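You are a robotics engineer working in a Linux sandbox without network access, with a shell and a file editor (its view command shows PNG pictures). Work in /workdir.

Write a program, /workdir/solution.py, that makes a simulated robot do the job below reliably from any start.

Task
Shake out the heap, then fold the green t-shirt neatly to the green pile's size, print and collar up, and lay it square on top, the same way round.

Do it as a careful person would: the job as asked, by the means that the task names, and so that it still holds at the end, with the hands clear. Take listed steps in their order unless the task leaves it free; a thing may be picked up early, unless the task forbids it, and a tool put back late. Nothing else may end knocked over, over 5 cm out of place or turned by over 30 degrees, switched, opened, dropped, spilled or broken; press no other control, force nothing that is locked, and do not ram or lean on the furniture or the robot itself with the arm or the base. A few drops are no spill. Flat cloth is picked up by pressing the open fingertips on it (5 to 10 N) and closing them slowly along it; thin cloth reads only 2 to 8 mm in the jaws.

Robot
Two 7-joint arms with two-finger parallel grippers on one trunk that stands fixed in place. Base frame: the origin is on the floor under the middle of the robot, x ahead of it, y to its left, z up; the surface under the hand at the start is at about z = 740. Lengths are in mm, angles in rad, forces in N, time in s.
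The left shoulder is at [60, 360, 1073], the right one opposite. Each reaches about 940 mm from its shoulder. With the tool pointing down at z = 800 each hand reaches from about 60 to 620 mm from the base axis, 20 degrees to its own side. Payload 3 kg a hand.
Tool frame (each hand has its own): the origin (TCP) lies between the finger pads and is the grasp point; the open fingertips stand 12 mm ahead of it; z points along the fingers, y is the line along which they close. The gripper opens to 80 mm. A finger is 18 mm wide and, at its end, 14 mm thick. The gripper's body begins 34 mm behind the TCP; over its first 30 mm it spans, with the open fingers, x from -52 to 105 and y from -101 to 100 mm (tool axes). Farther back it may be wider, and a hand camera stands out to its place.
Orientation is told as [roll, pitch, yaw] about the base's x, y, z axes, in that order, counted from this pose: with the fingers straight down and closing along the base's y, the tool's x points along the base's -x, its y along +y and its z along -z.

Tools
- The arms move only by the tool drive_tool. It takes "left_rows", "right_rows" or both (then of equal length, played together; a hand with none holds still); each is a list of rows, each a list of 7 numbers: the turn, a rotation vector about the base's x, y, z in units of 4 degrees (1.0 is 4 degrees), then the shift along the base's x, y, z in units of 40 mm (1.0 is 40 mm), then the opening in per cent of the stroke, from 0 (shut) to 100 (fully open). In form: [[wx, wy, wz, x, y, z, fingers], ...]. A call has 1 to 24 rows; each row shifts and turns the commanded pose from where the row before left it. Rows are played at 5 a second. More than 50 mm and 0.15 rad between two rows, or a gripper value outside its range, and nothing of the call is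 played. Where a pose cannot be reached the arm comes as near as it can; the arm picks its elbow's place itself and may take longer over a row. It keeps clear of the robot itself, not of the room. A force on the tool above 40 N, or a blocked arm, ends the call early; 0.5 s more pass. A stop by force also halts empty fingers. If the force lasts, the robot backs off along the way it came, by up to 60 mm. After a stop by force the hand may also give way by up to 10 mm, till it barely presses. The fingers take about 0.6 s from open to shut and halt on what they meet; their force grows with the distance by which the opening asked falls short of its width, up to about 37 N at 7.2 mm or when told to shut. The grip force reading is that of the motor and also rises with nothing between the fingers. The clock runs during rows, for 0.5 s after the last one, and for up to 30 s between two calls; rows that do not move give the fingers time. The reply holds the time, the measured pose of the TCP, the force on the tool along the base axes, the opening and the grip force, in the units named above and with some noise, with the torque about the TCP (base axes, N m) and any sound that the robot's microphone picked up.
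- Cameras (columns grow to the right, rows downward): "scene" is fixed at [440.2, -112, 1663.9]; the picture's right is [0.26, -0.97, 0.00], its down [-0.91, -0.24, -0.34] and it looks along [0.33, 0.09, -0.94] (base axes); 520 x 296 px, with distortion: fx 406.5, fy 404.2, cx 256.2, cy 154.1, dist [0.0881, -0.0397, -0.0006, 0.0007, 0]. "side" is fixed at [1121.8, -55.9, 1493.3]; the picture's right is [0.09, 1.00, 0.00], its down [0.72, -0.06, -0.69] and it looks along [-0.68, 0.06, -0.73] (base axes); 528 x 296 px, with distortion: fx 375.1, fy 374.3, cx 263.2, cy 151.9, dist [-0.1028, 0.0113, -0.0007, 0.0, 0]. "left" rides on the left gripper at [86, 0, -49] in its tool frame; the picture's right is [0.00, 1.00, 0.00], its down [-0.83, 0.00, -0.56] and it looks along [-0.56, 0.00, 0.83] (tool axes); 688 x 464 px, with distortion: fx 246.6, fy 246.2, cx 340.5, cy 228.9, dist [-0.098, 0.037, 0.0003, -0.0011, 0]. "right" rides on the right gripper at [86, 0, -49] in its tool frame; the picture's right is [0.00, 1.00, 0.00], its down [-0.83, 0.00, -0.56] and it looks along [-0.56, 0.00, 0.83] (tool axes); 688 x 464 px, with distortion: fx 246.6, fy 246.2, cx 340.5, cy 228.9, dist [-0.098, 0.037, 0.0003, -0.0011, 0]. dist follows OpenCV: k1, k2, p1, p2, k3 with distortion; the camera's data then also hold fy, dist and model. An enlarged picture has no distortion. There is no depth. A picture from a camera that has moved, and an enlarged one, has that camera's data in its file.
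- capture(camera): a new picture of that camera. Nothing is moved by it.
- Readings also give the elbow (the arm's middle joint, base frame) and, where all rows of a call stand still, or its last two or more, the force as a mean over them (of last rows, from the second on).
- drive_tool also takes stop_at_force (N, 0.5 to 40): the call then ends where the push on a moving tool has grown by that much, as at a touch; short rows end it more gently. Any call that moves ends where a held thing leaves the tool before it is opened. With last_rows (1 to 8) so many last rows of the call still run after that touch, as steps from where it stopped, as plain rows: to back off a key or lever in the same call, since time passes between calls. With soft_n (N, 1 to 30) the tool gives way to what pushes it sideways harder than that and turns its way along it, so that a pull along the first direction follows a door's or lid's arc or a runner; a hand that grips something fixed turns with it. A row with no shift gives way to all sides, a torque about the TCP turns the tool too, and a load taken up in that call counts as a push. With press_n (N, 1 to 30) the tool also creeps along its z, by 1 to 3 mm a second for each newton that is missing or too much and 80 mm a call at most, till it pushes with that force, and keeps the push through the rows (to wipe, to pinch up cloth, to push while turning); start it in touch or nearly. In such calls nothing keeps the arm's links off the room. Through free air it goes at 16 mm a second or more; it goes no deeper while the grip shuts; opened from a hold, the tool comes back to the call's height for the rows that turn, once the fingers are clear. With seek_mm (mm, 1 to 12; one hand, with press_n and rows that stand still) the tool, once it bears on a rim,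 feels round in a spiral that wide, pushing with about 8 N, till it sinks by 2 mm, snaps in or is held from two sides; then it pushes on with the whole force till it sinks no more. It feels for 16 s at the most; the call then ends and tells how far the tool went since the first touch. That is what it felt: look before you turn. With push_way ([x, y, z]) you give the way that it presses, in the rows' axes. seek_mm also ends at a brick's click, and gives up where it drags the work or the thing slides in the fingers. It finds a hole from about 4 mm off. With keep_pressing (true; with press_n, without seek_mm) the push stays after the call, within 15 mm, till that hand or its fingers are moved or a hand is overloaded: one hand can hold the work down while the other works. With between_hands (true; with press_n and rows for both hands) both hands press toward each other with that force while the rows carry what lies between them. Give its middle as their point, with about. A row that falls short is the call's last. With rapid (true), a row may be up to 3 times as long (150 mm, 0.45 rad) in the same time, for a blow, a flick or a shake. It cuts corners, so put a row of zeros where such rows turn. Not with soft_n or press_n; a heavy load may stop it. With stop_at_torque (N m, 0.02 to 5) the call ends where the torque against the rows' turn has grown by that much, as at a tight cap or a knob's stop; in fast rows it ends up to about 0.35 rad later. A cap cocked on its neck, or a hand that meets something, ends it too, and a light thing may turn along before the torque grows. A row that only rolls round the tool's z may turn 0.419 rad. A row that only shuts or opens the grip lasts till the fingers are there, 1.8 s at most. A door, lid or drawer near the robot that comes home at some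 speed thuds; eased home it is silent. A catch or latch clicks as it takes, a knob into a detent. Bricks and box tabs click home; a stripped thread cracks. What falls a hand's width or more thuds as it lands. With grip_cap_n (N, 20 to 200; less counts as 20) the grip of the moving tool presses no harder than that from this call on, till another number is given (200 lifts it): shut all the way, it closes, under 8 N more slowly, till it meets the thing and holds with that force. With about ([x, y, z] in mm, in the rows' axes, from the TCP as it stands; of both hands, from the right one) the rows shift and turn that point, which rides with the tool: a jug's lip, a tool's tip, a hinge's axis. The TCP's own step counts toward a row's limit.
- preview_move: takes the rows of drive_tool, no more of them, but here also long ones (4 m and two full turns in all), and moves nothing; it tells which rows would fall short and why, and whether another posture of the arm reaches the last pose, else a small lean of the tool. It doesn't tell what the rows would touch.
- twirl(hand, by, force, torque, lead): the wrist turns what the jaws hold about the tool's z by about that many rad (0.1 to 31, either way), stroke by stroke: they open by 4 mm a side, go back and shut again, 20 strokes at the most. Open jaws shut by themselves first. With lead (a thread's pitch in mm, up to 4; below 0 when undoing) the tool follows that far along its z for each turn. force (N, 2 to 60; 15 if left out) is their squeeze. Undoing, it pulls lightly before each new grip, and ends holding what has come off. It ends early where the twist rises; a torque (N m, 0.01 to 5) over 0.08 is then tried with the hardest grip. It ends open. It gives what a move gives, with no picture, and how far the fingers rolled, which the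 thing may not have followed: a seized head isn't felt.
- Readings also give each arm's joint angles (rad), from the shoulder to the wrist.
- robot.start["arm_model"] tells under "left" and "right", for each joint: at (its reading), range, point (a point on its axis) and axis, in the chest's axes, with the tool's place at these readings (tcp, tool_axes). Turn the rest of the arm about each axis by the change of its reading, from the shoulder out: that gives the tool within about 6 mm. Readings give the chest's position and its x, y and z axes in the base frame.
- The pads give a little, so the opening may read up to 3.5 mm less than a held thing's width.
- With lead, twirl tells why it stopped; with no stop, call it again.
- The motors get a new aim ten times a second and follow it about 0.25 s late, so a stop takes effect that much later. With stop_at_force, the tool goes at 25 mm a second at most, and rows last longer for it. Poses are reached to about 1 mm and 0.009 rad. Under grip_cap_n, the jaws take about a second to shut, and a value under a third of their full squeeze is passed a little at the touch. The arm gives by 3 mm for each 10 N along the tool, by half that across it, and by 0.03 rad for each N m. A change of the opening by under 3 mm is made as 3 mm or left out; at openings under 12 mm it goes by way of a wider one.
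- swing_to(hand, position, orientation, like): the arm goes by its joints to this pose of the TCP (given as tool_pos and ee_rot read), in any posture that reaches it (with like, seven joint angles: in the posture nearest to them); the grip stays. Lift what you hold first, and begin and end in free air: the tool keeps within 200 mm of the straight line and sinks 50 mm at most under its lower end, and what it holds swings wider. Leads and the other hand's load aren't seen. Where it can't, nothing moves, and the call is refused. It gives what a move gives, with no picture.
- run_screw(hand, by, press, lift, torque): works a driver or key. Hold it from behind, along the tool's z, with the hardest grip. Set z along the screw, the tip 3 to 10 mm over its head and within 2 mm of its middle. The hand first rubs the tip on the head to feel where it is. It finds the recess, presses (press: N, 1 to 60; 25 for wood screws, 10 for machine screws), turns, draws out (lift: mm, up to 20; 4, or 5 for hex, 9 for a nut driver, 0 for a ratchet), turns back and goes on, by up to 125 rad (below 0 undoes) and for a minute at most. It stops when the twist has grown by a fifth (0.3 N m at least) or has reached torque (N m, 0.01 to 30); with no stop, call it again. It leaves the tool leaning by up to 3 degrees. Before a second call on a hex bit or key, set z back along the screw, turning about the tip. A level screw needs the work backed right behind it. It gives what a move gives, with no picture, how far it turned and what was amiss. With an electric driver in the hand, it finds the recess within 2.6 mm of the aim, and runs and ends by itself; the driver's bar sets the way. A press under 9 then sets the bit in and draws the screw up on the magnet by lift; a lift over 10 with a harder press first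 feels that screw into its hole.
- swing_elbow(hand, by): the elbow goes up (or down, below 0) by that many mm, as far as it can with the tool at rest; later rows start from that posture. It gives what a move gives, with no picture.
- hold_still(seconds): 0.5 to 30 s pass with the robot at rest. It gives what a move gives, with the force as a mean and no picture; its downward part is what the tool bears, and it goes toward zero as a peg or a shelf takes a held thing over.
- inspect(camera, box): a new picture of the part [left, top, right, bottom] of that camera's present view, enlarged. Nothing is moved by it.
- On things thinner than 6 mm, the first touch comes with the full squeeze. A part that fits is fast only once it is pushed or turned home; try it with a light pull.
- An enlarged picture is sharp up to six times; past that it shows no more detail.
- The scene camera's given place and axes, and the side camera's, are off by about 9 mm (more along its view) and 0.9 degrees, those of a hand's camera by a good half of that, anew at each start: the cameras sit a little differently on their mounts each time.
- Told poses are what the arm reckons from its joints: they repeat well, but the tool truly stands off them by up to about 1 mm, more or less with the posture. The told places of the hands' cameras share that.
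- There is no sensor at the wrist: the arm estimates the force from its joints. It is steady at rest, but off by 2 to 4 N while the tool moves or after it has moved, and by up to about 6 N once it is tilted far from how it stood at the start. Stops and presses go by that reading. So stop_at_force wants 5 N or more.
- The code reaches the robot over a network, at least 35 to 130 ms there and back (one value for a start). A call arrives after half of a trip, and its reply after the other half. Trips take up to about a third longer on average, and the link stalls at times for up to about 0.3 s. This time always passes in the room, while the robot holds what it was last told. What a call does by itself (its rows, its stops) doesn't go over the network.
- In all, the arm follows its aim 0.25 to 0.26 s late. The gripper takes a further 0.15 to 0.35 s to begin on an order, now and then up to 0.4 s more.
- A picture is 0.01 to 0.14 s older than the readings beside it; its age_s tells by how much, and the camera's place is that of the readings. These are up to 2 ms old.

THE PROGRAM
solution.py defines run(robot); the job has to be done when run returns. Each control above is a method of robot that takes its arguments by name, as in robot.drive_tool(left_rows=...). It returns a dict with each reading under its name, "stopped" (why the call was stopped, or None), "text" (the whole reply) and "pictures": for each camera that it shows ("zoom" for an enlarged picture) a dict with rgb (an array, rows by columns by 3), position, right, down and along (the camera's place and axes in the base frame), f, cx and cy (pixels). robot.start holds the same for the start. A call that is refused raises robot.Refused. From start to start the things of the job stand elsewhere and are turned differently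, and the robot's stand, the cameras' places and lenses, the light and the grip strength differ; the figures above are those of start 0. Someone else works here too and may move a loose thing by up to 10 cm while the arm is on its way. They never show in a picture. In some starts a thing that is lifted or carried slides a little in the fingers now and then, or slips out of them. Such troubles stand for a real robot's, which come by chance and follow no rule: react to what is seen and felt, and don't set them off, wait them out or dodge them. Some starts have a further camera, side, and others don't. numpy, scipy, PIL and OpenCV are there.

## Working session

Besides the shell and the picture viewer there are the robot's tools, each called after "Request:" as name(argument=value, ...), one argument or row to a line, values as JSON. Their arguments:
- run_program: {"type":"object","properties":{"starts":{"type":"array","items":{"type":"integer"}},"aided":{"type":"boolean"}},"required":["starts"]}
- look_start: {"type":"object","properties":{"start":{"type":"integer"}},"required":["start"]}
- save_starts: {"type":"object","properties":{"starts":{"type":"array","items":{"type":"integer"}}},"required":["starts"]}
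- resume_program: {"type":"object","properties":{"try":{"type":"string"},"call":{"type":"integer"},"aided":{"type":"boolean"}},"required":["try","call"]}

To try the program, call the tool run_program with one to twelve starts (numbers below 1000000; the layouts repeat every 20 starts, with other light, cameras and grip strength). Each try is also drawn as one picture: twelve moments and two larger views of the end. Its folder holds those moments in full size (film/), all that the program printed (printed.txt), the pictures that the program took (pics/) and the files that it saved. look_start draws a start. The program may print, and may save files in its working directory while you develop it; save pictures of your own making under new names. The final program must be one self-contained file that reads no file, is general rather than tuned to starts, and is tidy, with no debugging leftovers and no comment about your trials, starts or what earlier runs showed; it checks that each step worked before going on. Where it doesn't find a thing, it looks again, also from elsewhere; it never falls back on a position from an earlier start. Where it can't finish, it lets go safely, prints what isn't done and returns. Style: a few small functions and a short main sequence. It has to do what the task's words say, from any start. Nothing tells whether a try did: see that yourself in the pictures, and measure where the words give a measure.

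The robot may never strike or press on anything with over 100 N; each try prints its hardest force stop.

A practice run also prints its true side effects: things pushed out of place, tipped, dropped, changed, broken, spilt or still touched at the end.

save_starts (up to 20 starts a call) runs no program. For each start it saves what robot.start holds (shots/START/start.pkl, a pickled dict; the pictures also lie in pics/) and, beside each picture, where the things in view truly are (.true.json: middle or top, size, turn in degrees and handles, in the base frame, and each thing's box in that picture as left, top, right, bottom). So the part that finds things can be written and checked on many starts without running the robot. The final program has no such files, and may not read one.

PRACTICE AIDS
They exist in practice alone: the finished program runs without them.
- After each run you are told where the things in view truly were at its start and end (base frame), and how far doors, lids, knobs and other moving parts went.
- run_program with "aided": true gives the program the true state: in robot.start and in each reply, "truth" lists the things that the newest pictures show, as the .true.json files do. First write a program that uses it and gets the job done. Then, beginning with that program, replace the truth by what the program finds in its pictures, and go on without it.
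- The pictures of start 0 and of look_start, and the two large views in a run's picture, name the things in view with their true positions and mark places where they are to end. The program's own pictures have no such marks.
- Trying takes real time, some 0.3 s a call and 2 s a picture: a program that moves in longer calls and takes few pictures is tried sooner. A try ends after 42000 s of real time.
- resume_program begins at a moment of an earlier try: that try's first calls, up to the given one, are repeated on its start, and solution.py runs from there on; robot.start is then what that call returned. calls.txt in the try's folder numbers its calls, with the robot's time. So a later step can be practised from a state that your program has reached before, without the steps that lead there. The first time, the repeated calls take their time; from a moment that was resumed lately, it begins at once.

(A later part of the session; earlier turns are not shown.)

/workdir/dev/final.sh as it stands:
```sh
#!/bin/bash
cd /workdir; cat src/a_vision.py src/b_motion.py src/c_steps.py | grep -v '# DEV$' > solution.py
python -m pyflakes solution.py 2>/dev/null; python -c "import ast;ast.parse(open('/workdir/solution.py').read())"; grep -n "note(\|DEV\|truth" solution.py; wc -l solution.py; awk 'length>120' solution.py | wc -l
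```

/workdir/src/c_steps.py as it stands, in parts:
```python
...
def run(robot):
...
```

Request:
run_program(
  starts=[109,102,115,117],
  aided=true,
)

```text
start 109: the program ran to its end; ended at 303 s after 169 calls; force stops 0; side effects: none; picture: runs/074_start109/film.png
truly, at the start (base frame, mm): green t-shirt middle [682.0, -188.0, 784.0], its own corners (two of the hem, then the upper outer ends) [[588.0, -195.0, 743.0], [692.0, -169.0, 742.0], [601.0, -313.0, 752.0], [613.0, -128.0, 741.0]], the middle of its top edge [791.0, -219.0, 744.0], 12% lying open; folded green t-shirt middle [735.0, 323.0, 769.0], turned -97.0 degrees; folded green t-shirt middle [738.0, 312.0, 749.0], turned -100.0 degrees
truly, at the end (base frame, mm): green t-shirt middle [704.0, 326.0, 792.0], its own corners (two of the hem, then the upper outer ends) [[831.0, 352.0, 781.0], [760.0, 335.0, 785.0], [754.0, 385.0, 780.0], [778.0, 290.0, 796.0]], the middle of its top edge [904.0, 345.0, 781.0], 29% lying open
 [595. 322.  80.] off [-143.   -2.   86.]
twist 0.42 t=258.7 w 79.9 79.9 el 357
turned t=272.6 w 0.0 0.0 el 364
pile [671. 317.  28.] off [-68.  -7.  34.]
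twist -0.16 t=286.3 w 79.5 79.5 el 352
pushed t=292.9 w 79.5 79.5 el 373
pile [743. 330.   6.] off [ 5.  6. 12.]
end t=302.5 w 79.5 79.5 el 351

start 102: the program ran to its end; ended at 286 s after 161 calls; force stops 0; side effects: none; picture: runs/074_start102/film.png
truly, at the start (base frame, mm): green t-shirt middle [698.0, -233.0, 784.0], its own corners (two of the hem, then the upper outer ends) [[792.0, -225.0, 743.0], [688.0, -251.0, 742.0], [779.0, -108.0, 752.0], [767.0, -292.0, 741.0]], the middle of its top edge [589.0, -201.0, 744.0], 12% lying open; folded green t-shirt middle [768.0, 250.0, 769.0], turned -72.0 degrees; folded green t-shirt middle [772.0, 243.0, 749.0], turned -75.0 degrees
truly, at the end (base frame, mm): green t-shirt middle [741.0, 241.0, 791.0], its own corners (two of the hem, then the upper outer ends) [[863.0, 336.0, 781.0], [866.0, 283.0, 780.0], [747.0, 306.0, 784.0], [816.0, 220.0, 793.0]], the middle of its top edge [905.0, 318.0, 781.0], 28% lying open
e [602. 324.  76.] off [-168.   73.   58.]
twist 0.42 t=242.0 w 79.6 80.0 el 356
turned t=255.8 w 0.0 0.0 el 313
pile [705. 234.  30.] off [-65. -17.  12.]
twist 0.19 t=270.2 w 80.0 80.0 el 336
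pushed t=276.0 w 80.0 80.0 el 279
pile [765. 247.  27.] off [-4. -4.  9.]
end t=285.5 w 80.0 80.0 el 345

start 115: the program ran to its end; ended at 291 s after 158 calls; force stops 0; side effects: none; picture: runs/074_start115/film.png
truly, at the start (base frame, mm): green t-shirt middle [682.0, -188.0, 784.0], its own corners (two of the hem, then the upper outer ends) [[588.0, -195.0, 743.0], [692.0, -169.0, 742.0], [601.0, -313.0, 752.0], [613.0, -128.0, 741.0]], the middle of its top edge [791.0, -219.0, 744.0], 12% lying open; folded green t-shirt middle [765.0, 330.0, 769.0], turned -75.0 degrees; folded green t-shirt middle [770.0, 326.0, 749.0], turned -78.0 degrees
truly, at the end (base frame, mm): green t-shirt middle [746.0, 319.0, 790.0], its own corners (two of the hem, then the upper outer ends) [[853.0, 384.0, 791.0], [897.0, 319.0, 782.0], [760.0, 401.0, 780.0], [828.0, 301.0, 787.0]], the middle of its top edge [921.0, 389.0, 781.0], 28% lying open
e [588. 318.  81.] off [-180.  -14.   66.]
twist 0.29 t=247.3 w 80.0 80.0 el 359
turned t=261.2 w 0.0 0.0 el 350
pile [702. 311.  28.] off [-67. -20.  12.]
twist 0.03 t=274.6 w 80.0 80.0 el 353
pushed t=280.9 w 80.0 80.0 el 316
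pile [771. 323.  23.] off [ 3. -9.  7.]
end t=290.7 w 80.0 80.0 el 353

start 117: the program ran to its end; ended at 271 s after 159 calls; force stops 0; side effects: none; picture: runs/074_start117/film.png
truly, at the start (base frame, mm): green t-shirt middle [682.0, -188.0, 784.0], its own corners (two of the hem, then the upper outer ends) [[588.0, -195.0, 743.0], [692.0, -169.0, 742.0], [601.0, -313.0, 752.0], [613.0, -128.0, 741.0]], the middle of its top edge [791.0, -219.0, 744.0], 12% lying open; folded green t-shirt middle [782.0, 291.0, 769.0], turned -92.0 degrees; folded green t-shirt middle [787.0, 280.0, 749.0], turned -95.0 degrees
truly, at the end (base frame, mm): green t-shirt middle [768.0, 305.0, 791.0], its own corners (two of the hem, then the upper outer ends) [[897.0, 351.0, 781.0], [907.0, 300.0, 781.0], [828.0, 350.0, 780.0], [826.0, 263.0, 788.0]], the middle of its top edge [951.0, 335.0, 781.0], 28% lying open
e [594. 323.  79.] off [-191.   31.   81.]
twist 0.18 t=226.9 w 79.9 79.9 el 355
turned t=241.2 w 0.0 0.0 el 342
pile [717. 289.  29.] off [-68.  -3.  31.]
twist 0.06 t=254.4 w 79.9 79.9 el 348
pushed t=261.5 w 79.9 79.9 el 338
pile [791. 299.  11.] off [ 6.  7. 13.]
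end t=270.6 w 79.9 79.9 el 351
```

```bash
cd /workdir; bash dev/final.sh; for r in 109 102 115 117; do echo == $r; grep -v "^twist\|^   T\|^seams\|^shaken\|^over\|^reverse\|^ends\|^diag\|^folded\|^turned\|^pushed" runs/074_start$r/printed.txt | sed -E 's/ t=([0-9]+)\.[0-9] w.*/ @\1/; s/ +/ /g; s/\.0//g' | tr '\n' ';' | cut -c1-1100; echo; grep "^   T" runs/074_start$r/printed.txt | tail -1; done; cd dev; cat > vb.py <<'E'
import subprocess,sys,cv2,numpy as np
rs=sys.argv[1:]
out=[]
for r in rs:
    subprocess.run(['python','vo.py',r]); a=cv2.resize(cv2.imread('v.png')[:460,:800],(640,368),interpolation=cv2.INTER_AREA)
    subprocess.run(['python','vf.py',r]); b=cv2.imread('v.png')[:368,:640]
    out.append(np.vstack([a,b]))
while len(out)%3: out.append(np.zeros_like(out[0]))
cv2.imwrite('v.png',np.vstack([np.hstack(out[i:i+3]) for i in range(0,len(out),3)]))
E
python vb.py 074_start109 074_start102 074_start115 074_start117
```

```text
741 solution.py
0
== 109
pile [738. 324. -6.] off [0. 0. 0.];slid @35;pile [595. 320. 79.] off [-144. -4. 85.];tip [ 622. -325.] 56 @52;hang 760 @69;tip [660. -85.] -73 @76;area 222882 True @97;spread [[[542, -80], [824, -371]], [[561, -81], [840, -373]]] @108;flat @132;flat [ 761. -141. 1.] [ 257. -227. 218.];flat [ 778. -142. 1.] [ 257. -226. 222.];flat [ 757. -142. 1.] [ 257. -227. 220.];flat [ 775. -143. 1.] [ 259. -226. 224.];pile [595. 322. 80.] off [-143. -2. 86.];halved [ 683. -205. 12.] [ 219. 143. -149.];halved [ 700. -205. 12.] [ 222. 142. -150.];halved @205;top [-36. 1. 3. 807.] reach [ 169. -202. 134. -141.];pile [595. 322. 80.] off [-143. -2. 86.];pile [671. 317. 28.] off [-68. -7. 34.];pile [743. 330. 6.] off [ 5. 6. 12.];end @302; ;

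   T [602 415 781] [596 342 785] [546 351 780] [644 346 796] neck [631 481 781] open 0.29 top 828.0 mid [588 285 793]
== 102
pile [770. 251. 18.] off [0. 0. 0.];slid @28;pile [601. 324. 76.] off [-168. 73. 58.];tip [762. -98.] -128 @44;hang 749 @66;tip [593. -59.] -93 @73;area 199264 True @93;spread [[[577, -46], [837, -352]], [[589, -42], [848, -350]]] @103;flat @130;flat [ 761. -145. 2.] [ 254. -227. 219.];flat [ 773. -141. 1.] [ 255. -228. 221.];pile [602. 324. 76.] off [-168. 73. 58.];halved [ 686. -203. 13.] [ 215. 143. -143.];halved [ 698. -199. 13.] [ 220. 143. -145.];halved @182;top [-41. 2. 2. 807.] reach [ 172. -192. 140. -142.];pile [602. 324. 76.] off [-168. 73. 58.];pile [705. 234. 30.] off [-65. -17. 12.];pile [765. 247. 27.] off [-4. -4. 9.];end @285; ;

   T [602 455 781] [643 422 780] [548 348 784] [658 344 793] neck [643 474 781] open 0.28 top 818.0 mid [593 300 792]
== 115
pile [768. 331. 15.] off [0. 0. 0.];slid @31;pile [588. 318. 81.] off [-181. -14. 66.];tip [ 610. -310.] 36 @49;hang 793 @66;tip [674. -96.] -81 @73;area 230027 True @98;spread [[[541, -95], [814, -388]], [[540, -81], [811, -374]]] @109;flat @134;flat [ 763. -158. 3.] [ 257. -213. 219.];flat [ 759. -143. 3.] [ 256. -213. 215.];pile [588. 318. 81.] off [-181. -14. 66.];halved [ 703. -215. 11.] [ 214. 146. -150.];halved [ 700. -200. 11.] [ 213. 145. -151.];halved @186;top [-35. -1. 2. 807.] reach [ 178. -194. 150. -134.];pile [588. 318. 81.] off [-180. -14. 66.];pile [702. 311. 28.] off [-67. -20. 12.];pile [771. 323. 23.] off [ 3. -9. 7.];end @290; ;

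   T [581 420 791] [660 421 782] [517 350 780] [638 354 787] neck [613 478 782] open 0.28 top 816.0 mid [579 294 791]
== 117
pile [785. 292. -2.] off [0. 0. 0.];slid @34;pile [595. 321. 79.] off [-190. 30. 81.];tip [ 616. -324.] 55 @50;hang 775 @66;tip [647. -93.] -68 @72;area 231604 True @91;spread [[[555, -103], [838, -389]], [[556, -101], [837, -391]]] @100;flat @121;flat [ 780. -134. 0.] [ 243. -231. 216.];flat [ 780. -132. -0.] [ 242. -232. 218.];pile [595. 323. 79.] off [-190. 31. 81.];halved [ 693. -198. 12.] [ 217. 138. -143.];halved [ 691. -196. 11.] [ 217. 140. -144.];halved @170;top [-34. 2. 2. 807.] reach [ 182. -194. 154. -136.];pile [594. 323. 79.] off [-191. 31. 81.];pile [717. 289. 29.] off [-68. -3. 31.];pile [791. 299. 11.] off [ 6. 7. 13.];end @270; ;

   T [590 443 781] [640 432 781] [564 378 780] [643 344 788] neck [625 486 781] open 0.28 top 816.0 mid [583 306 791]
```

View /workdir/dev/v.png

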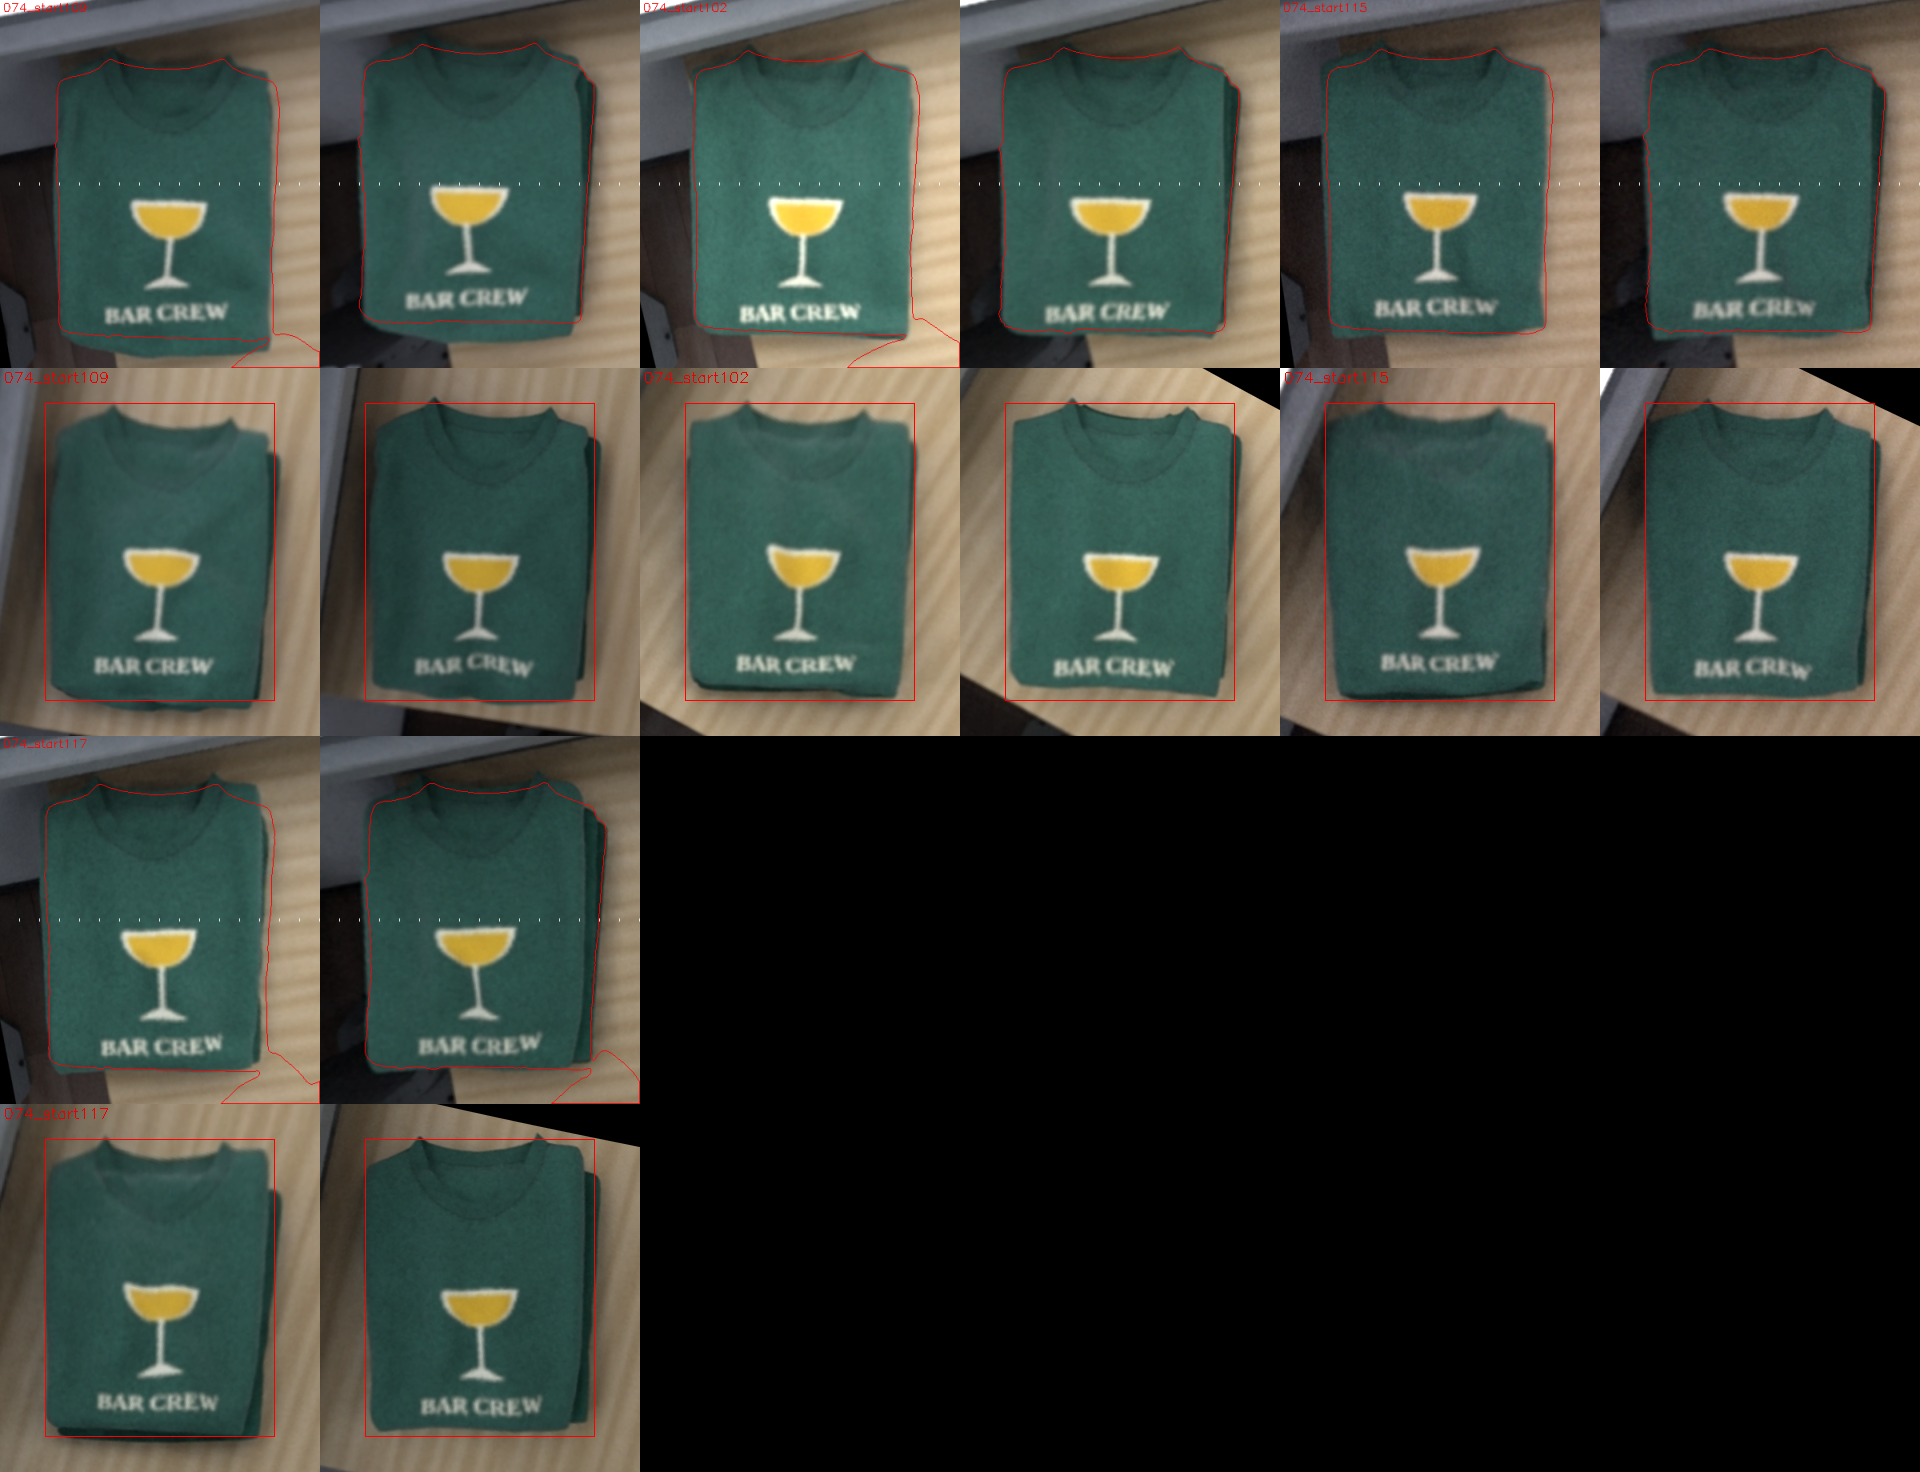

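```bash
cd /workdir && ls && cat src/c_steps.py
```

```text
dev
pics
runs
shots
solution.py
src
src_035
src_039
src_044
src_045
src_070
start0


# ---------------------------------------------------------------- the pile

LEFT_HALF = np.array([780.0, 300.0, 0.0])      # the middle of the table's left half, where the pile is looked for
ASIDE = np.array([590.0, 319.0, 80.0])         # the pile's pose where it leaves room and both hands reach all over it
BARE = np.array([-38.0, 0.0, 0.0, PILE_TOP])   # the print on the bare pile: ahead, left, turn and height


class Pile:
    """The pile's pose at first and now, and where on it the uppermost print lies."""

    def __init__(self):
        self.home, self.pose, self.top = None, LEFT_HALF, BARE

    def look(self, arms, height):
        """The pose of the uppermost print, and the pictures that show it."""
        for y in (min(self.pose[1], 300), 170):
            pictures = look_twice(arms, "left", y)
            glasses = [print_pose(picture, height, self.pose[:2]) for picture in pictures]
            if all(glass is not None for glass in glasses):
                return np.mean(glasses, 0), pictures
        raise Trouble("the print on top of the pile is not in sight")

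    def find(self, arms):
        glass = self.look(arms, self.top[3])[0] - [0, 0, self.top[2]]
        self.pose = np.r_[on(glass, -self.top[0], -self.top[1]), glass[2]]
        self.home = self.pose if self.home is None else self.home
        print("pile", np.round(self.pose), "off", np.round(self.pose - self.home))  # DEV

    def is_near(self, pose, distance, angle):
        return np.linalg.norm(self.pose[:2] - pose[:2]) < distance and abs(self.pose[2] - pose[2]) < angle


def course(start, goal):
    """Poses of the pile on its way to a goal, clear of the wall."""
    path = np.linspace(start, goal, 13)[1:]
    path[:-1, 1] = np.minimum(path[:-1, 1], [WALL - 25 - abs(way(turn)) @ [143, 186] for turn in path[:-1, 2]])
    return path


def slide_pile(arms, pile, goal):
    """Press on the bare pile with both hands and slide it to a pose, slowly, so that its layers stay together."""
    def hands(poses, height):
        return {hand: [(at(on(pose, *spot), height), tool(pose[2] + turn, lean, 43), 0) for pose in poses]
                for hand, spot, turn, lean in (("left", (20, 45), -30, 10), ("right", (-145, -95), 0, 20))}

    twist(arms)
    arms.move(hands([pile.pose], PILE_TOP + 110))
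    arms.move(hands([pile.pose], PILE_TOP + 25), speed=150)
    press(arms, HANDS, 6, push_way=[0, 0, -1])
    press(arms, HANDS, 10, push_way=[0, 0, -1])
    height = np.mean([arms.place(hand)[2] for hand in HANDS])
    arms.move(hands(course(pile.pose, goal), height), speed=29, press_n=10, push_way=[0, 0, -1])
    pile.pose = goal
    note(arms, "slid")  # DEV
    arms.rise(HANDS, 90)


def set_pile_aside(arms, pile):
    """See to it that the bare pile stands at its place for the work."""
    for _ in range(4):
        pile.find(arms)
        if pile.is_near(ASIDE, 16, 5):
            return
        slide_pile(arms, pile, ASIDE - [10, 3, -2])
    raise Trouble("the pile does not slide to its place")


def turn_pile(arms, pile, goal):
    """Take the loaded pile between both hands by its near corners and turn it."""
    def hands(poses, half, height=TABLE + 21):
        return {hand: [(at(on(pose, -158, side * half), height), tool(pose[2] + turn, lean, pose[2]), 0)
                       for pose in poses] for hand, side, turn, lean in (("left", 1, -90, 0), ("right", -1, 0, 20))}

    twist(arms, 1.2)
    arms.move({"left": [(at((640, 200), 950),)]})
    arms.move(hands([pile.pose], 174, TABLE + 130), speed=300)
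    arms.move(hands([pile.pose], 174), speed=100)
    arms.move(hands([pile.pose], 155), speed=60)
    arms.move({hand: [()] for hand in HANDS}, rest=5, press_n=8, between_hands=True)
    arms.move(hands(course(pile.pose, goal), half_span(arms)), speed=80, press_n=8, between_hands=True)
    pile.pose = goal
    note(arms, "turned", "side")  # DEV
    arms.move(hands([goal], 168), speed=100)
    arms.rise(HANDS, 100)


def push_pile(arms, pile, goal):
    """Push the loaded pile ahead with the open fingers against its near edge."""
    def hand(poses, gap, height=TABLE + 21):
        return {"left": [(at(on(pose, -204 - gap, 35), height), tool(pose[2]), 80) for pose in poses]}

    twist(arms, 0.5)
    arms.move(hand([pile.pose], 22, TABLE + 130), speed=300)
    arms.move(hand([pile.pose], 22), speed=100)
    arms.move(hand([pile.pose, *course(pile.pose, goal)], 0), speed=80)
    pile.pose = goal
    note(arms, "pushed")  # DEV
    arms.move(hand([goal], 25), speed=100)
    arms.rise(["left"], 150)


def return_pile(arms, pile):
    """Turn the pile back and push it to where it stood, until it is seen there."""
    goal = pile.home + [0, 0, 10]
    ready = np.r_[goal[:2] - 80 * way((goal[2] + 28) / 2), 28]
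    pile.find(arms)
    for _ in range(4):
        if pile.is_near(pile.home, 30, 20):
            return
        askew = pile.pose[2] > 40 or abs(within(pile.pose, ready[:2])[1]) > 30
        if pile.top is BARE:
            slide_pile(arms, pile, pile.home)
        elif askew and on(pile.pose, -158, 174)[1] < WALL - 110:
            turn_pile(arms, pile, ready)
        elif within(pile.pose, goal[:2])[0] > 15:
            push_pile(arms, pile, goal)
        else:
            break
        pile.find(arms)
    if not pile.is_near(pile.home, 45, 27):
        raise Trouble("the pile stands off its place")


# ---------------------------------------------------------------- opening the heap

FLAT = np.array([0.0, -138.0, 0.0])   # the line along which the t-shirt is spread out


def take_tip(arms, pile, leftmost, more):
    """Lift the heap with the right hand by the tip that stands out most, or most to the left."""
    edge = shirt_outline(look_twice(arms, "right", -220) + [arms.picture("left")], pile.pose, TABLE + 12)
    middle = edge.mean(0)
    tip, inward = best_tip(edge, edge[:, 1] if leftmost else np.linalg.norm(edge - middle, axis=1))
    turn = (inward + 20) % 360 - 110
    turn -= 180 * (turn > 160)
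    note(arms, f"tip {np.round(tip)} {inward:.0f}", "side")  # DEV
    twist(arms)
    pinch(arms, {"right": (tip + ((12 if leftmost else 3) + more) * way(inward), level(turn), 46)})
    arms.move({"right": [(at(middle, 1050), tool(turn / 3))]})


def trail(arms):
    """Let the t-shirt hang from the right hand and drag its lowest end over the table; returns its length."""
    arms.move({"right": [(at((620, -80), 1620), tool(-20, 60, 25))],
               "left": [(at((620, 250), 960), tool(-80, 35, -60), 80)]}, rest=6)
    check_hold(arms, ["right"])
    ends = [lowest_hanging(arms.picture("left"), arms.place("right"))]
    arms.rise(["right"], 0)
    ends.append(lowest_hanging(arms.picture("left"), arms.place("right")))
    length = 1620 - np.mean(ends)
    note(arms, f"hang {length}", "side")  # DEV
    arms.move({"right": [(at((610, 70), TABLE + length + 30), tool(-20, 65, 35))],
               "left": [(at((560, 300), 1050), tool(-60))]}, speed=200, rest=1)
    arms.move({"right": [(at((640, -170), TABLE + length - 50), tool(-50, 50, 15)),
                         (at((650, -480), TABLE + length - 260), tool(-80, 35, 0))],
               "left": [(), (at((560, 80), 1050), tool(-40))]}, speed=250, rest=2)
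    return length


def draw_out(arms, pile, length, far):
    """Take the trailing corner with the left hand, draw the t-shirt out over the table, and see if it lies open."""
    edge = shirt_outline([arms.picture("left")], pile.pose, TABLE + 8)
    tip, inward = best_tip(edge, edge[:, 1])
    note(arms, f"tip {np.round(tip)} {inward:.0f}")  # DEV
    try:
        pinch(arms, {"left": (tip + 17 * way(inward), level(inward % 180 - 180), 56)})
    except Missed:
        return False
    arms.rise(["left"], 150)
    half = (length - 35) / 2
    line = np.array([0, 350 - half, 0])
    carry(arms, line, half, [(600, 1320, 25)], speed=300)
    note(arms, "diag", "side")  # DEV
    carry(arms, line, half, [(480, 1250, 10), (490, 1170, 10), (far - 125, 900, 20), (far, 830, 32)], speed=250)
    let_go(arms, ["left"])
    arms.move({"left": [(at((590, 60), 1220), tool(-20, -5), 80)]}, speed=450, rest=1)
    edge = shirt_outline([arms.picture("left")], pile.pose)
    note(arms, f"area {cv2.contourArea(np.float32(edge)):.0f} {shoulders(edge) is not None}")  # DEV
    return cv2.contourArea(np.float32(edge)) > 160000 and shoulders(edge) is not None


def gather(arms):
    """Lift the t-shirt with the right hand alone, and make the left one ready."""
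    x, y, _ = arms.place("right")
    let_go(arms, ["left"])
    arms.move({"left": [(), (at((590, 220), 1220), tool(0, -5), 80)],
               "right": [(at((min(x, 780), min(y, -100)), 1150), tool(0, 15)), (at((700, -330), 1150),)]})
    twist(arms)


def change_grip(arms, pile):
    """Lay the trailing t-shirt down and take it by its trailing end."""
    arms.move({"right": [(at((720, -350), arms.place("right")[2] - 130), tool(-50, 25)),
                         (at((860, -300), 810), tool(-20, 15))]}, speed=250)
    let_go(arms, ["right"])
    note(arms, "put", "side")  # DEV
    set_pile_aside(arms, pile)
    grasp(take_tip, arms, pile, True)


def spread(arms, pile):
    """Spread the t-shirt that the right hand holds, doubled along its diagonal, with its shoulders open."""
    tries = [940, 860, 940]
    for _ in range(12):
        length = trail(arms)
        if length < 690 or not tries:
            change_grip(arms, pile)
            tries = [860, 940]
        elif draw_out(arms, pile, length, tries.pop(0)):
            return let_go(arms, ["right"])
        else:
            gather(arms)
    raise Trouble("the t-shirt does not open out")


def take_shoulders(arms, pile, more):
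    """Pinch both shoulders of the t-shirt that lies with its collar toward the robot."""
    for y in (-200, -80):
        views = [shoulders(shirt_outline([picture], pile.pose)) for picture in look_twice(arms, "right", y)]
        note(arms, f"spread {[np.round(view or 0).tolist() for view in views]}", "side")  # DEV
        if any(views):
            left, right = np.mean([view for view in views if view], 0)
            turn = bearing(right - left)
            twist(arms)
            return pinch(arms, {hand: (point + (13 + more) * way(turn + 90), level(turn), 40)
                                for hand, point in zip(HANDS, (left, right))})
    raise Trouble("the shoulders do not lie open")


def shake_out(arms):
    """Shake the t-shirt by its shoulders and draw it onto the table, collar ahead."""
    half = half_span(arms)
    arms.rise(HANDS, 200)
    carry(arms, FLAT, half, [(520, 1450, 25)])
    carry(arms, FLAT, half, [(520, 1380, 25), (520, 1470, 25)] * 2, speed=500)
    note(arms, "shaken")  # DEV
    carry(arms, FLAT, half, [(390, 1400, 10), (390, 1150, 5), (720, 900, 15), (885, 805, 28)], speed=250)
    note(arms, "flat", "side")  # DEV
    let_go(arms)


# ---------------------------------------------------------------- folding

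HALVED = np.array([558.0, -220.0, 12.0])   # the middle of the fold when the t-shirt is laid down doubled
BOWL_TO_FOLD, HALF_WIDTH = 142, 140


def lying_shirt(picture, pile, expected, height):
    """The pose of the print, which has to lie about as expected, and the outline as seen from it."""
    glass = print_pose(picture, height, expected[:2])
    if glass is None:
        raise Trouble("the print does not show")
    if np.linalg.norm(glass[:2] - expected[:2]) > 110 or abs(glass[2] - expected[2]) > 20:
        raise Trouble("the t-shirt lies askew")
    return glass, *within(glass, shirt_outline([picture], pile.pose, height))


def seam_spots(picture, pile, inside):
    """Two points on the line at half the flat t-shirt's length, so far inside its side seams."""
    glass, ahead, left = lying_shirt(picture, pile, FLAT + [765, 0, 0], TABLE + 3)
    line = left[abs(ahead + BOWL_TO_FOLD) < 20]
    if not len(line) or not 420 < np.ptp(line) < 540:
        raise Trouble("the t-shirt does not lie flat")
    print("flat", np.round(glass), np.round([line.max(), line.min(), ahead.max()]))  # DEV
    return on(glass, -BOWL_TO_FOLD, np.array([line.max() - inside, line.min() + inside]))


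def take_seams(arms, pile, more):
    """Pinch both side seams of the flat t-shirt."""
    pictures = look_twice(arms, "right", FLAT[1])
    left, right = np.mean([seam_spots(picture, pile, 13 + more) for picture in pictures], 0)
    twist(arms)
    pinch(arms, {hand: (spot, level(bearing(right - left)), 40) for hand, spot in zip(HANDS, (left, right))})
    note(arms, "seams")  # DEV


def fold_in_half(arms):
    """Lift the t-shirt by both side seams at half its length and lay it down with the hem under the collar."""
    half = half_span(arms) + 8
    arms.rise(HANDS, 390, speed=300)
    carry(arms, HALVED, half, [(380, 1135, 40)], speed=230, rest=2)
    carry(arms, HALVED, half, [(362, 1075, 40), (60, 772, 5), (0, 762, 0)], speed=180)
    let_go(arms, opening=30)


def end_spots(picture, pile):
    """Two points on the line of the left side's fold: over the hem near the shoulder, and at the lower edge."""
    glass, ahead, left = lying_shirt(picture, pile, np.r_[on(HALVED, 140, 0), HALVED[2]], TABLE + 6)
    aside = left[np.argmax(np.where((left > 25) & (left < 125), ahead, 0))] + HALF_WIDTH - 70
    fold = ahead[abs(left - HALF_WIDTH) < 5].min(initial=0)
    print("halved", np.round(glass), np.round([ahead.max(), aside, fold]))  # DEV
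    if not 335 < ahead.max() - fold < 405:
        raise Trouble("the t-shirt does not lie doubled")
    return on(glass, fold + np.array([255, 14]), np.array([aside, HALF_WIDTH]))


def take_ends(arms, pile, more):
    """Pinch the doubled t-shirt at both ends of the line of its next fold."""
    top, fold = np.mean([end_spots(picture, pile) for picture in look_twice(arms, "right", -150)], 0)
    note(arms, "halved", "side")  # DEV
    twist(arms, 0.15)
    grip = [tool(bearing(top - fold), 20, bearing(top - fold))]
    pinch(arms, {"left": (top, grip, 60 + more), "right": (fold, grip, 48 + more)}, 10)
    note(arms, "ends")  # DEV


def fold_onto(arms, pile):
    """Lift the doubled t-shirt along its left third and lay it on the pile, with both sides turned under."""
    half = half_span(arms) + 2
    across = np.r_[on(pile.pose, half - 171, 0), pile.pose[2] - 90]
    arms.move({hand: [(arms.place(hand) + [-40, 0, 300],)] for hand in HANDS}, speed=250)
    carry(arms, across, half, [(-70, 1290, 0)], 90, 20, speed=250, rest=2)
    note(arms, "over", "side")  # DEV
    carry(arms, across, half, [(-60, 1275, 0), (-15, 1165, 5), (105, 1122, 14), (180, 1066, 20)], 90, 20, speed=180)
    note(arms, "reverse", "side")  # DEV
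    carry(arms, across, half, [(95, 1000, 15), (-96, 822, 0), (-120, 806, -4)], 90, 15, speed=180)
    let_go(arms, opening=24)


def pat(arms, pile):
    """Press the thick corner of the folded t-shirt flat."""
    corner = on(pile.pose, -145, -108)
    arms.move({"left": [(at((590, 300), 1200), tool(0, -5))]})
    arms.move({"right": [(at(corner, PILE_TOP + 115), tool(60, 20, 60), 24), (at(corner, PILE_TOP + 45),)]}, speed=200)
    press(arms, ["right"], 8)
    arms.rise(["right"], 90, speed=200)


def check_fold(arms, pile):
    """See that the print lies square in the middle of the pile and that nothing hangs over."""
    glass, pictures = pile.look(arms, PILE_TOP + 30)
    pile.top = np.r_[within(pile.pose, glass[:2]), glass[2] - pile.pose[2], PILE_TOP + 30]
    cloth = np.logical_and(*[from_above(picture, PILE_TOP + 10)[0] for picture in pictures])
    ahead, left = within(pile.pose, outline(largest(cloth)))
    print("top", np.round(pile.top), "reach", np.round([ahead.max(), ahead.min(), left.max(), left.min()]))  # DEV
    note(arms, "folded", "side", "scene")  # DEV
    if np.any(abs(pile.top[:3] - [-30, 2, 0]) > [22, 20, 8]) or abs(ahead).max() > 202 or abs(left).max() > 163:
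        raise Trouble("the t-shirt does not lie neatly on the pile")


# ---------------------------------------------------------------- starting over

def take_anywhere(arms, pile, more):
    """Pinch the t-shirt with the right hand, low on its own right half: on the table, or else on the pile."""
    picture = look(arms, "right", -150)
    try:
        edge = shirt_outline([picture], pile.pose)
    except Trouble:
        spot, surface = on(pile.pose, -145, 50), PILE_TOP + 15
    else:
        side = -1 if print_pose(picture, TABLE + 3, edge.mean(0)) is None else 1
        x, y = (edge + (np.roll(edge, -15, 0) - np.roll(edge, 15, 0)) @ [[0, 1.2], [-1.2, 0]]).T
        beyond = (np.hypot(x - 60, y + 360) - 780).clip(0) + (550 - x).clip(0) + (abs(y + 185) - 185).clip(0)
        best = np.argmax(side * y - x - 9 * beyond)
        spot, surface = np.array([x[best], y[best]]), TABLE
    note(arms, f"anywhere {np.round(spot)}")  # DEV
    pinch(arms, {"right": (spot, level(bearing(spot - SHOULDER["right"][:2])), 44 + more)}, surface=surface)


def put_down(arms):
    """Lay the t-shirt, if a hand holds it, on the free part of the table, and take both hands away."""
    def away(hands):
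        let_go(arms, hands)
        arms.move({hand: [(at((540, 250 if hand == "left" else -480), 1220), tool(0, -5), 80)] for hand in hands})

    keeper = next((hand for hand in HANDS if holds(arms, hand)), None)
    away([hand for hand in HANDS if hand != keeper])
    if keeper:
        points = at(arms.place(keeper), 1250), at((640, -80), 1400), at((670, -220), 815)
        arms.move({keeper: [(point, in_reach(keeper, point, [
            tool(0, lean, bearing(point - SHOULDER[keeper])) for lean in range(10, 70, 5)])) for point in points]},
            speed=250)
        away([keeper])
        note(arms, "put down", "side")  # DEV


def take_up(arms, pile, afresh):
    """Get the t-shirt into the right hand from wherever a failed go has left it."""
    if afresh or not holds(arms, "right"):
        put_down(arms)
        grasp(take_anywhere, arms, pile)
    pile.top = BARE
    gather(arms)


# ---------------------------------------------------------------- the job

GOES = 4


def fold(arms, pile, go):
    """One go at the t-shirt, from the heap to the top of the pile."""
    if go == 0:
        grasp(take_tip, arms, pile, False)
    else:
        take_up(arms, pile, afresh=go % 2 == 0)
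    spread(arms, pile)
    grasp(take_shoulders, arms, pile)
    shake_out(arms)
    grasp(take_seams, arms, pile)
    fold_in_half(arms)
    set_pile_aside(arms, pile)
    grasp(take_ends, arms, pile)
    fold_onto(arms, pile)
    pat(arms, pile)
    check_fold(arms, pile)


def succeeds(step, *arguments):
    """Do a step and tell whether it worked; print why, where it didn't."""
    try:
        step(*arguments)
    except Trouble as trouble:
        print(f"{step.__name__}: {trouble}")
        return False
    return True


def run(robot):
    arms, pile = Arms(robot), Pile()
    room = any(succeeds(set_pile_aside, arms, pile) for _ in range(2))
    if not (room and any(succeeds(fold, arms, pile, go) for go in range(GOES))):
        print("Not done: the t-shirt does not lie neatly folded on the pile.")
        succeeds(put_down, arms)
    if pile.home is not None and not any(succeeds(return_pile, arms, pile) for _ in range(2)):
        print("Not done: the pile is not back in its place.")
        succeeds(put_down, arms)
    note(arms, "end", "side", "scene")  # DEV
```

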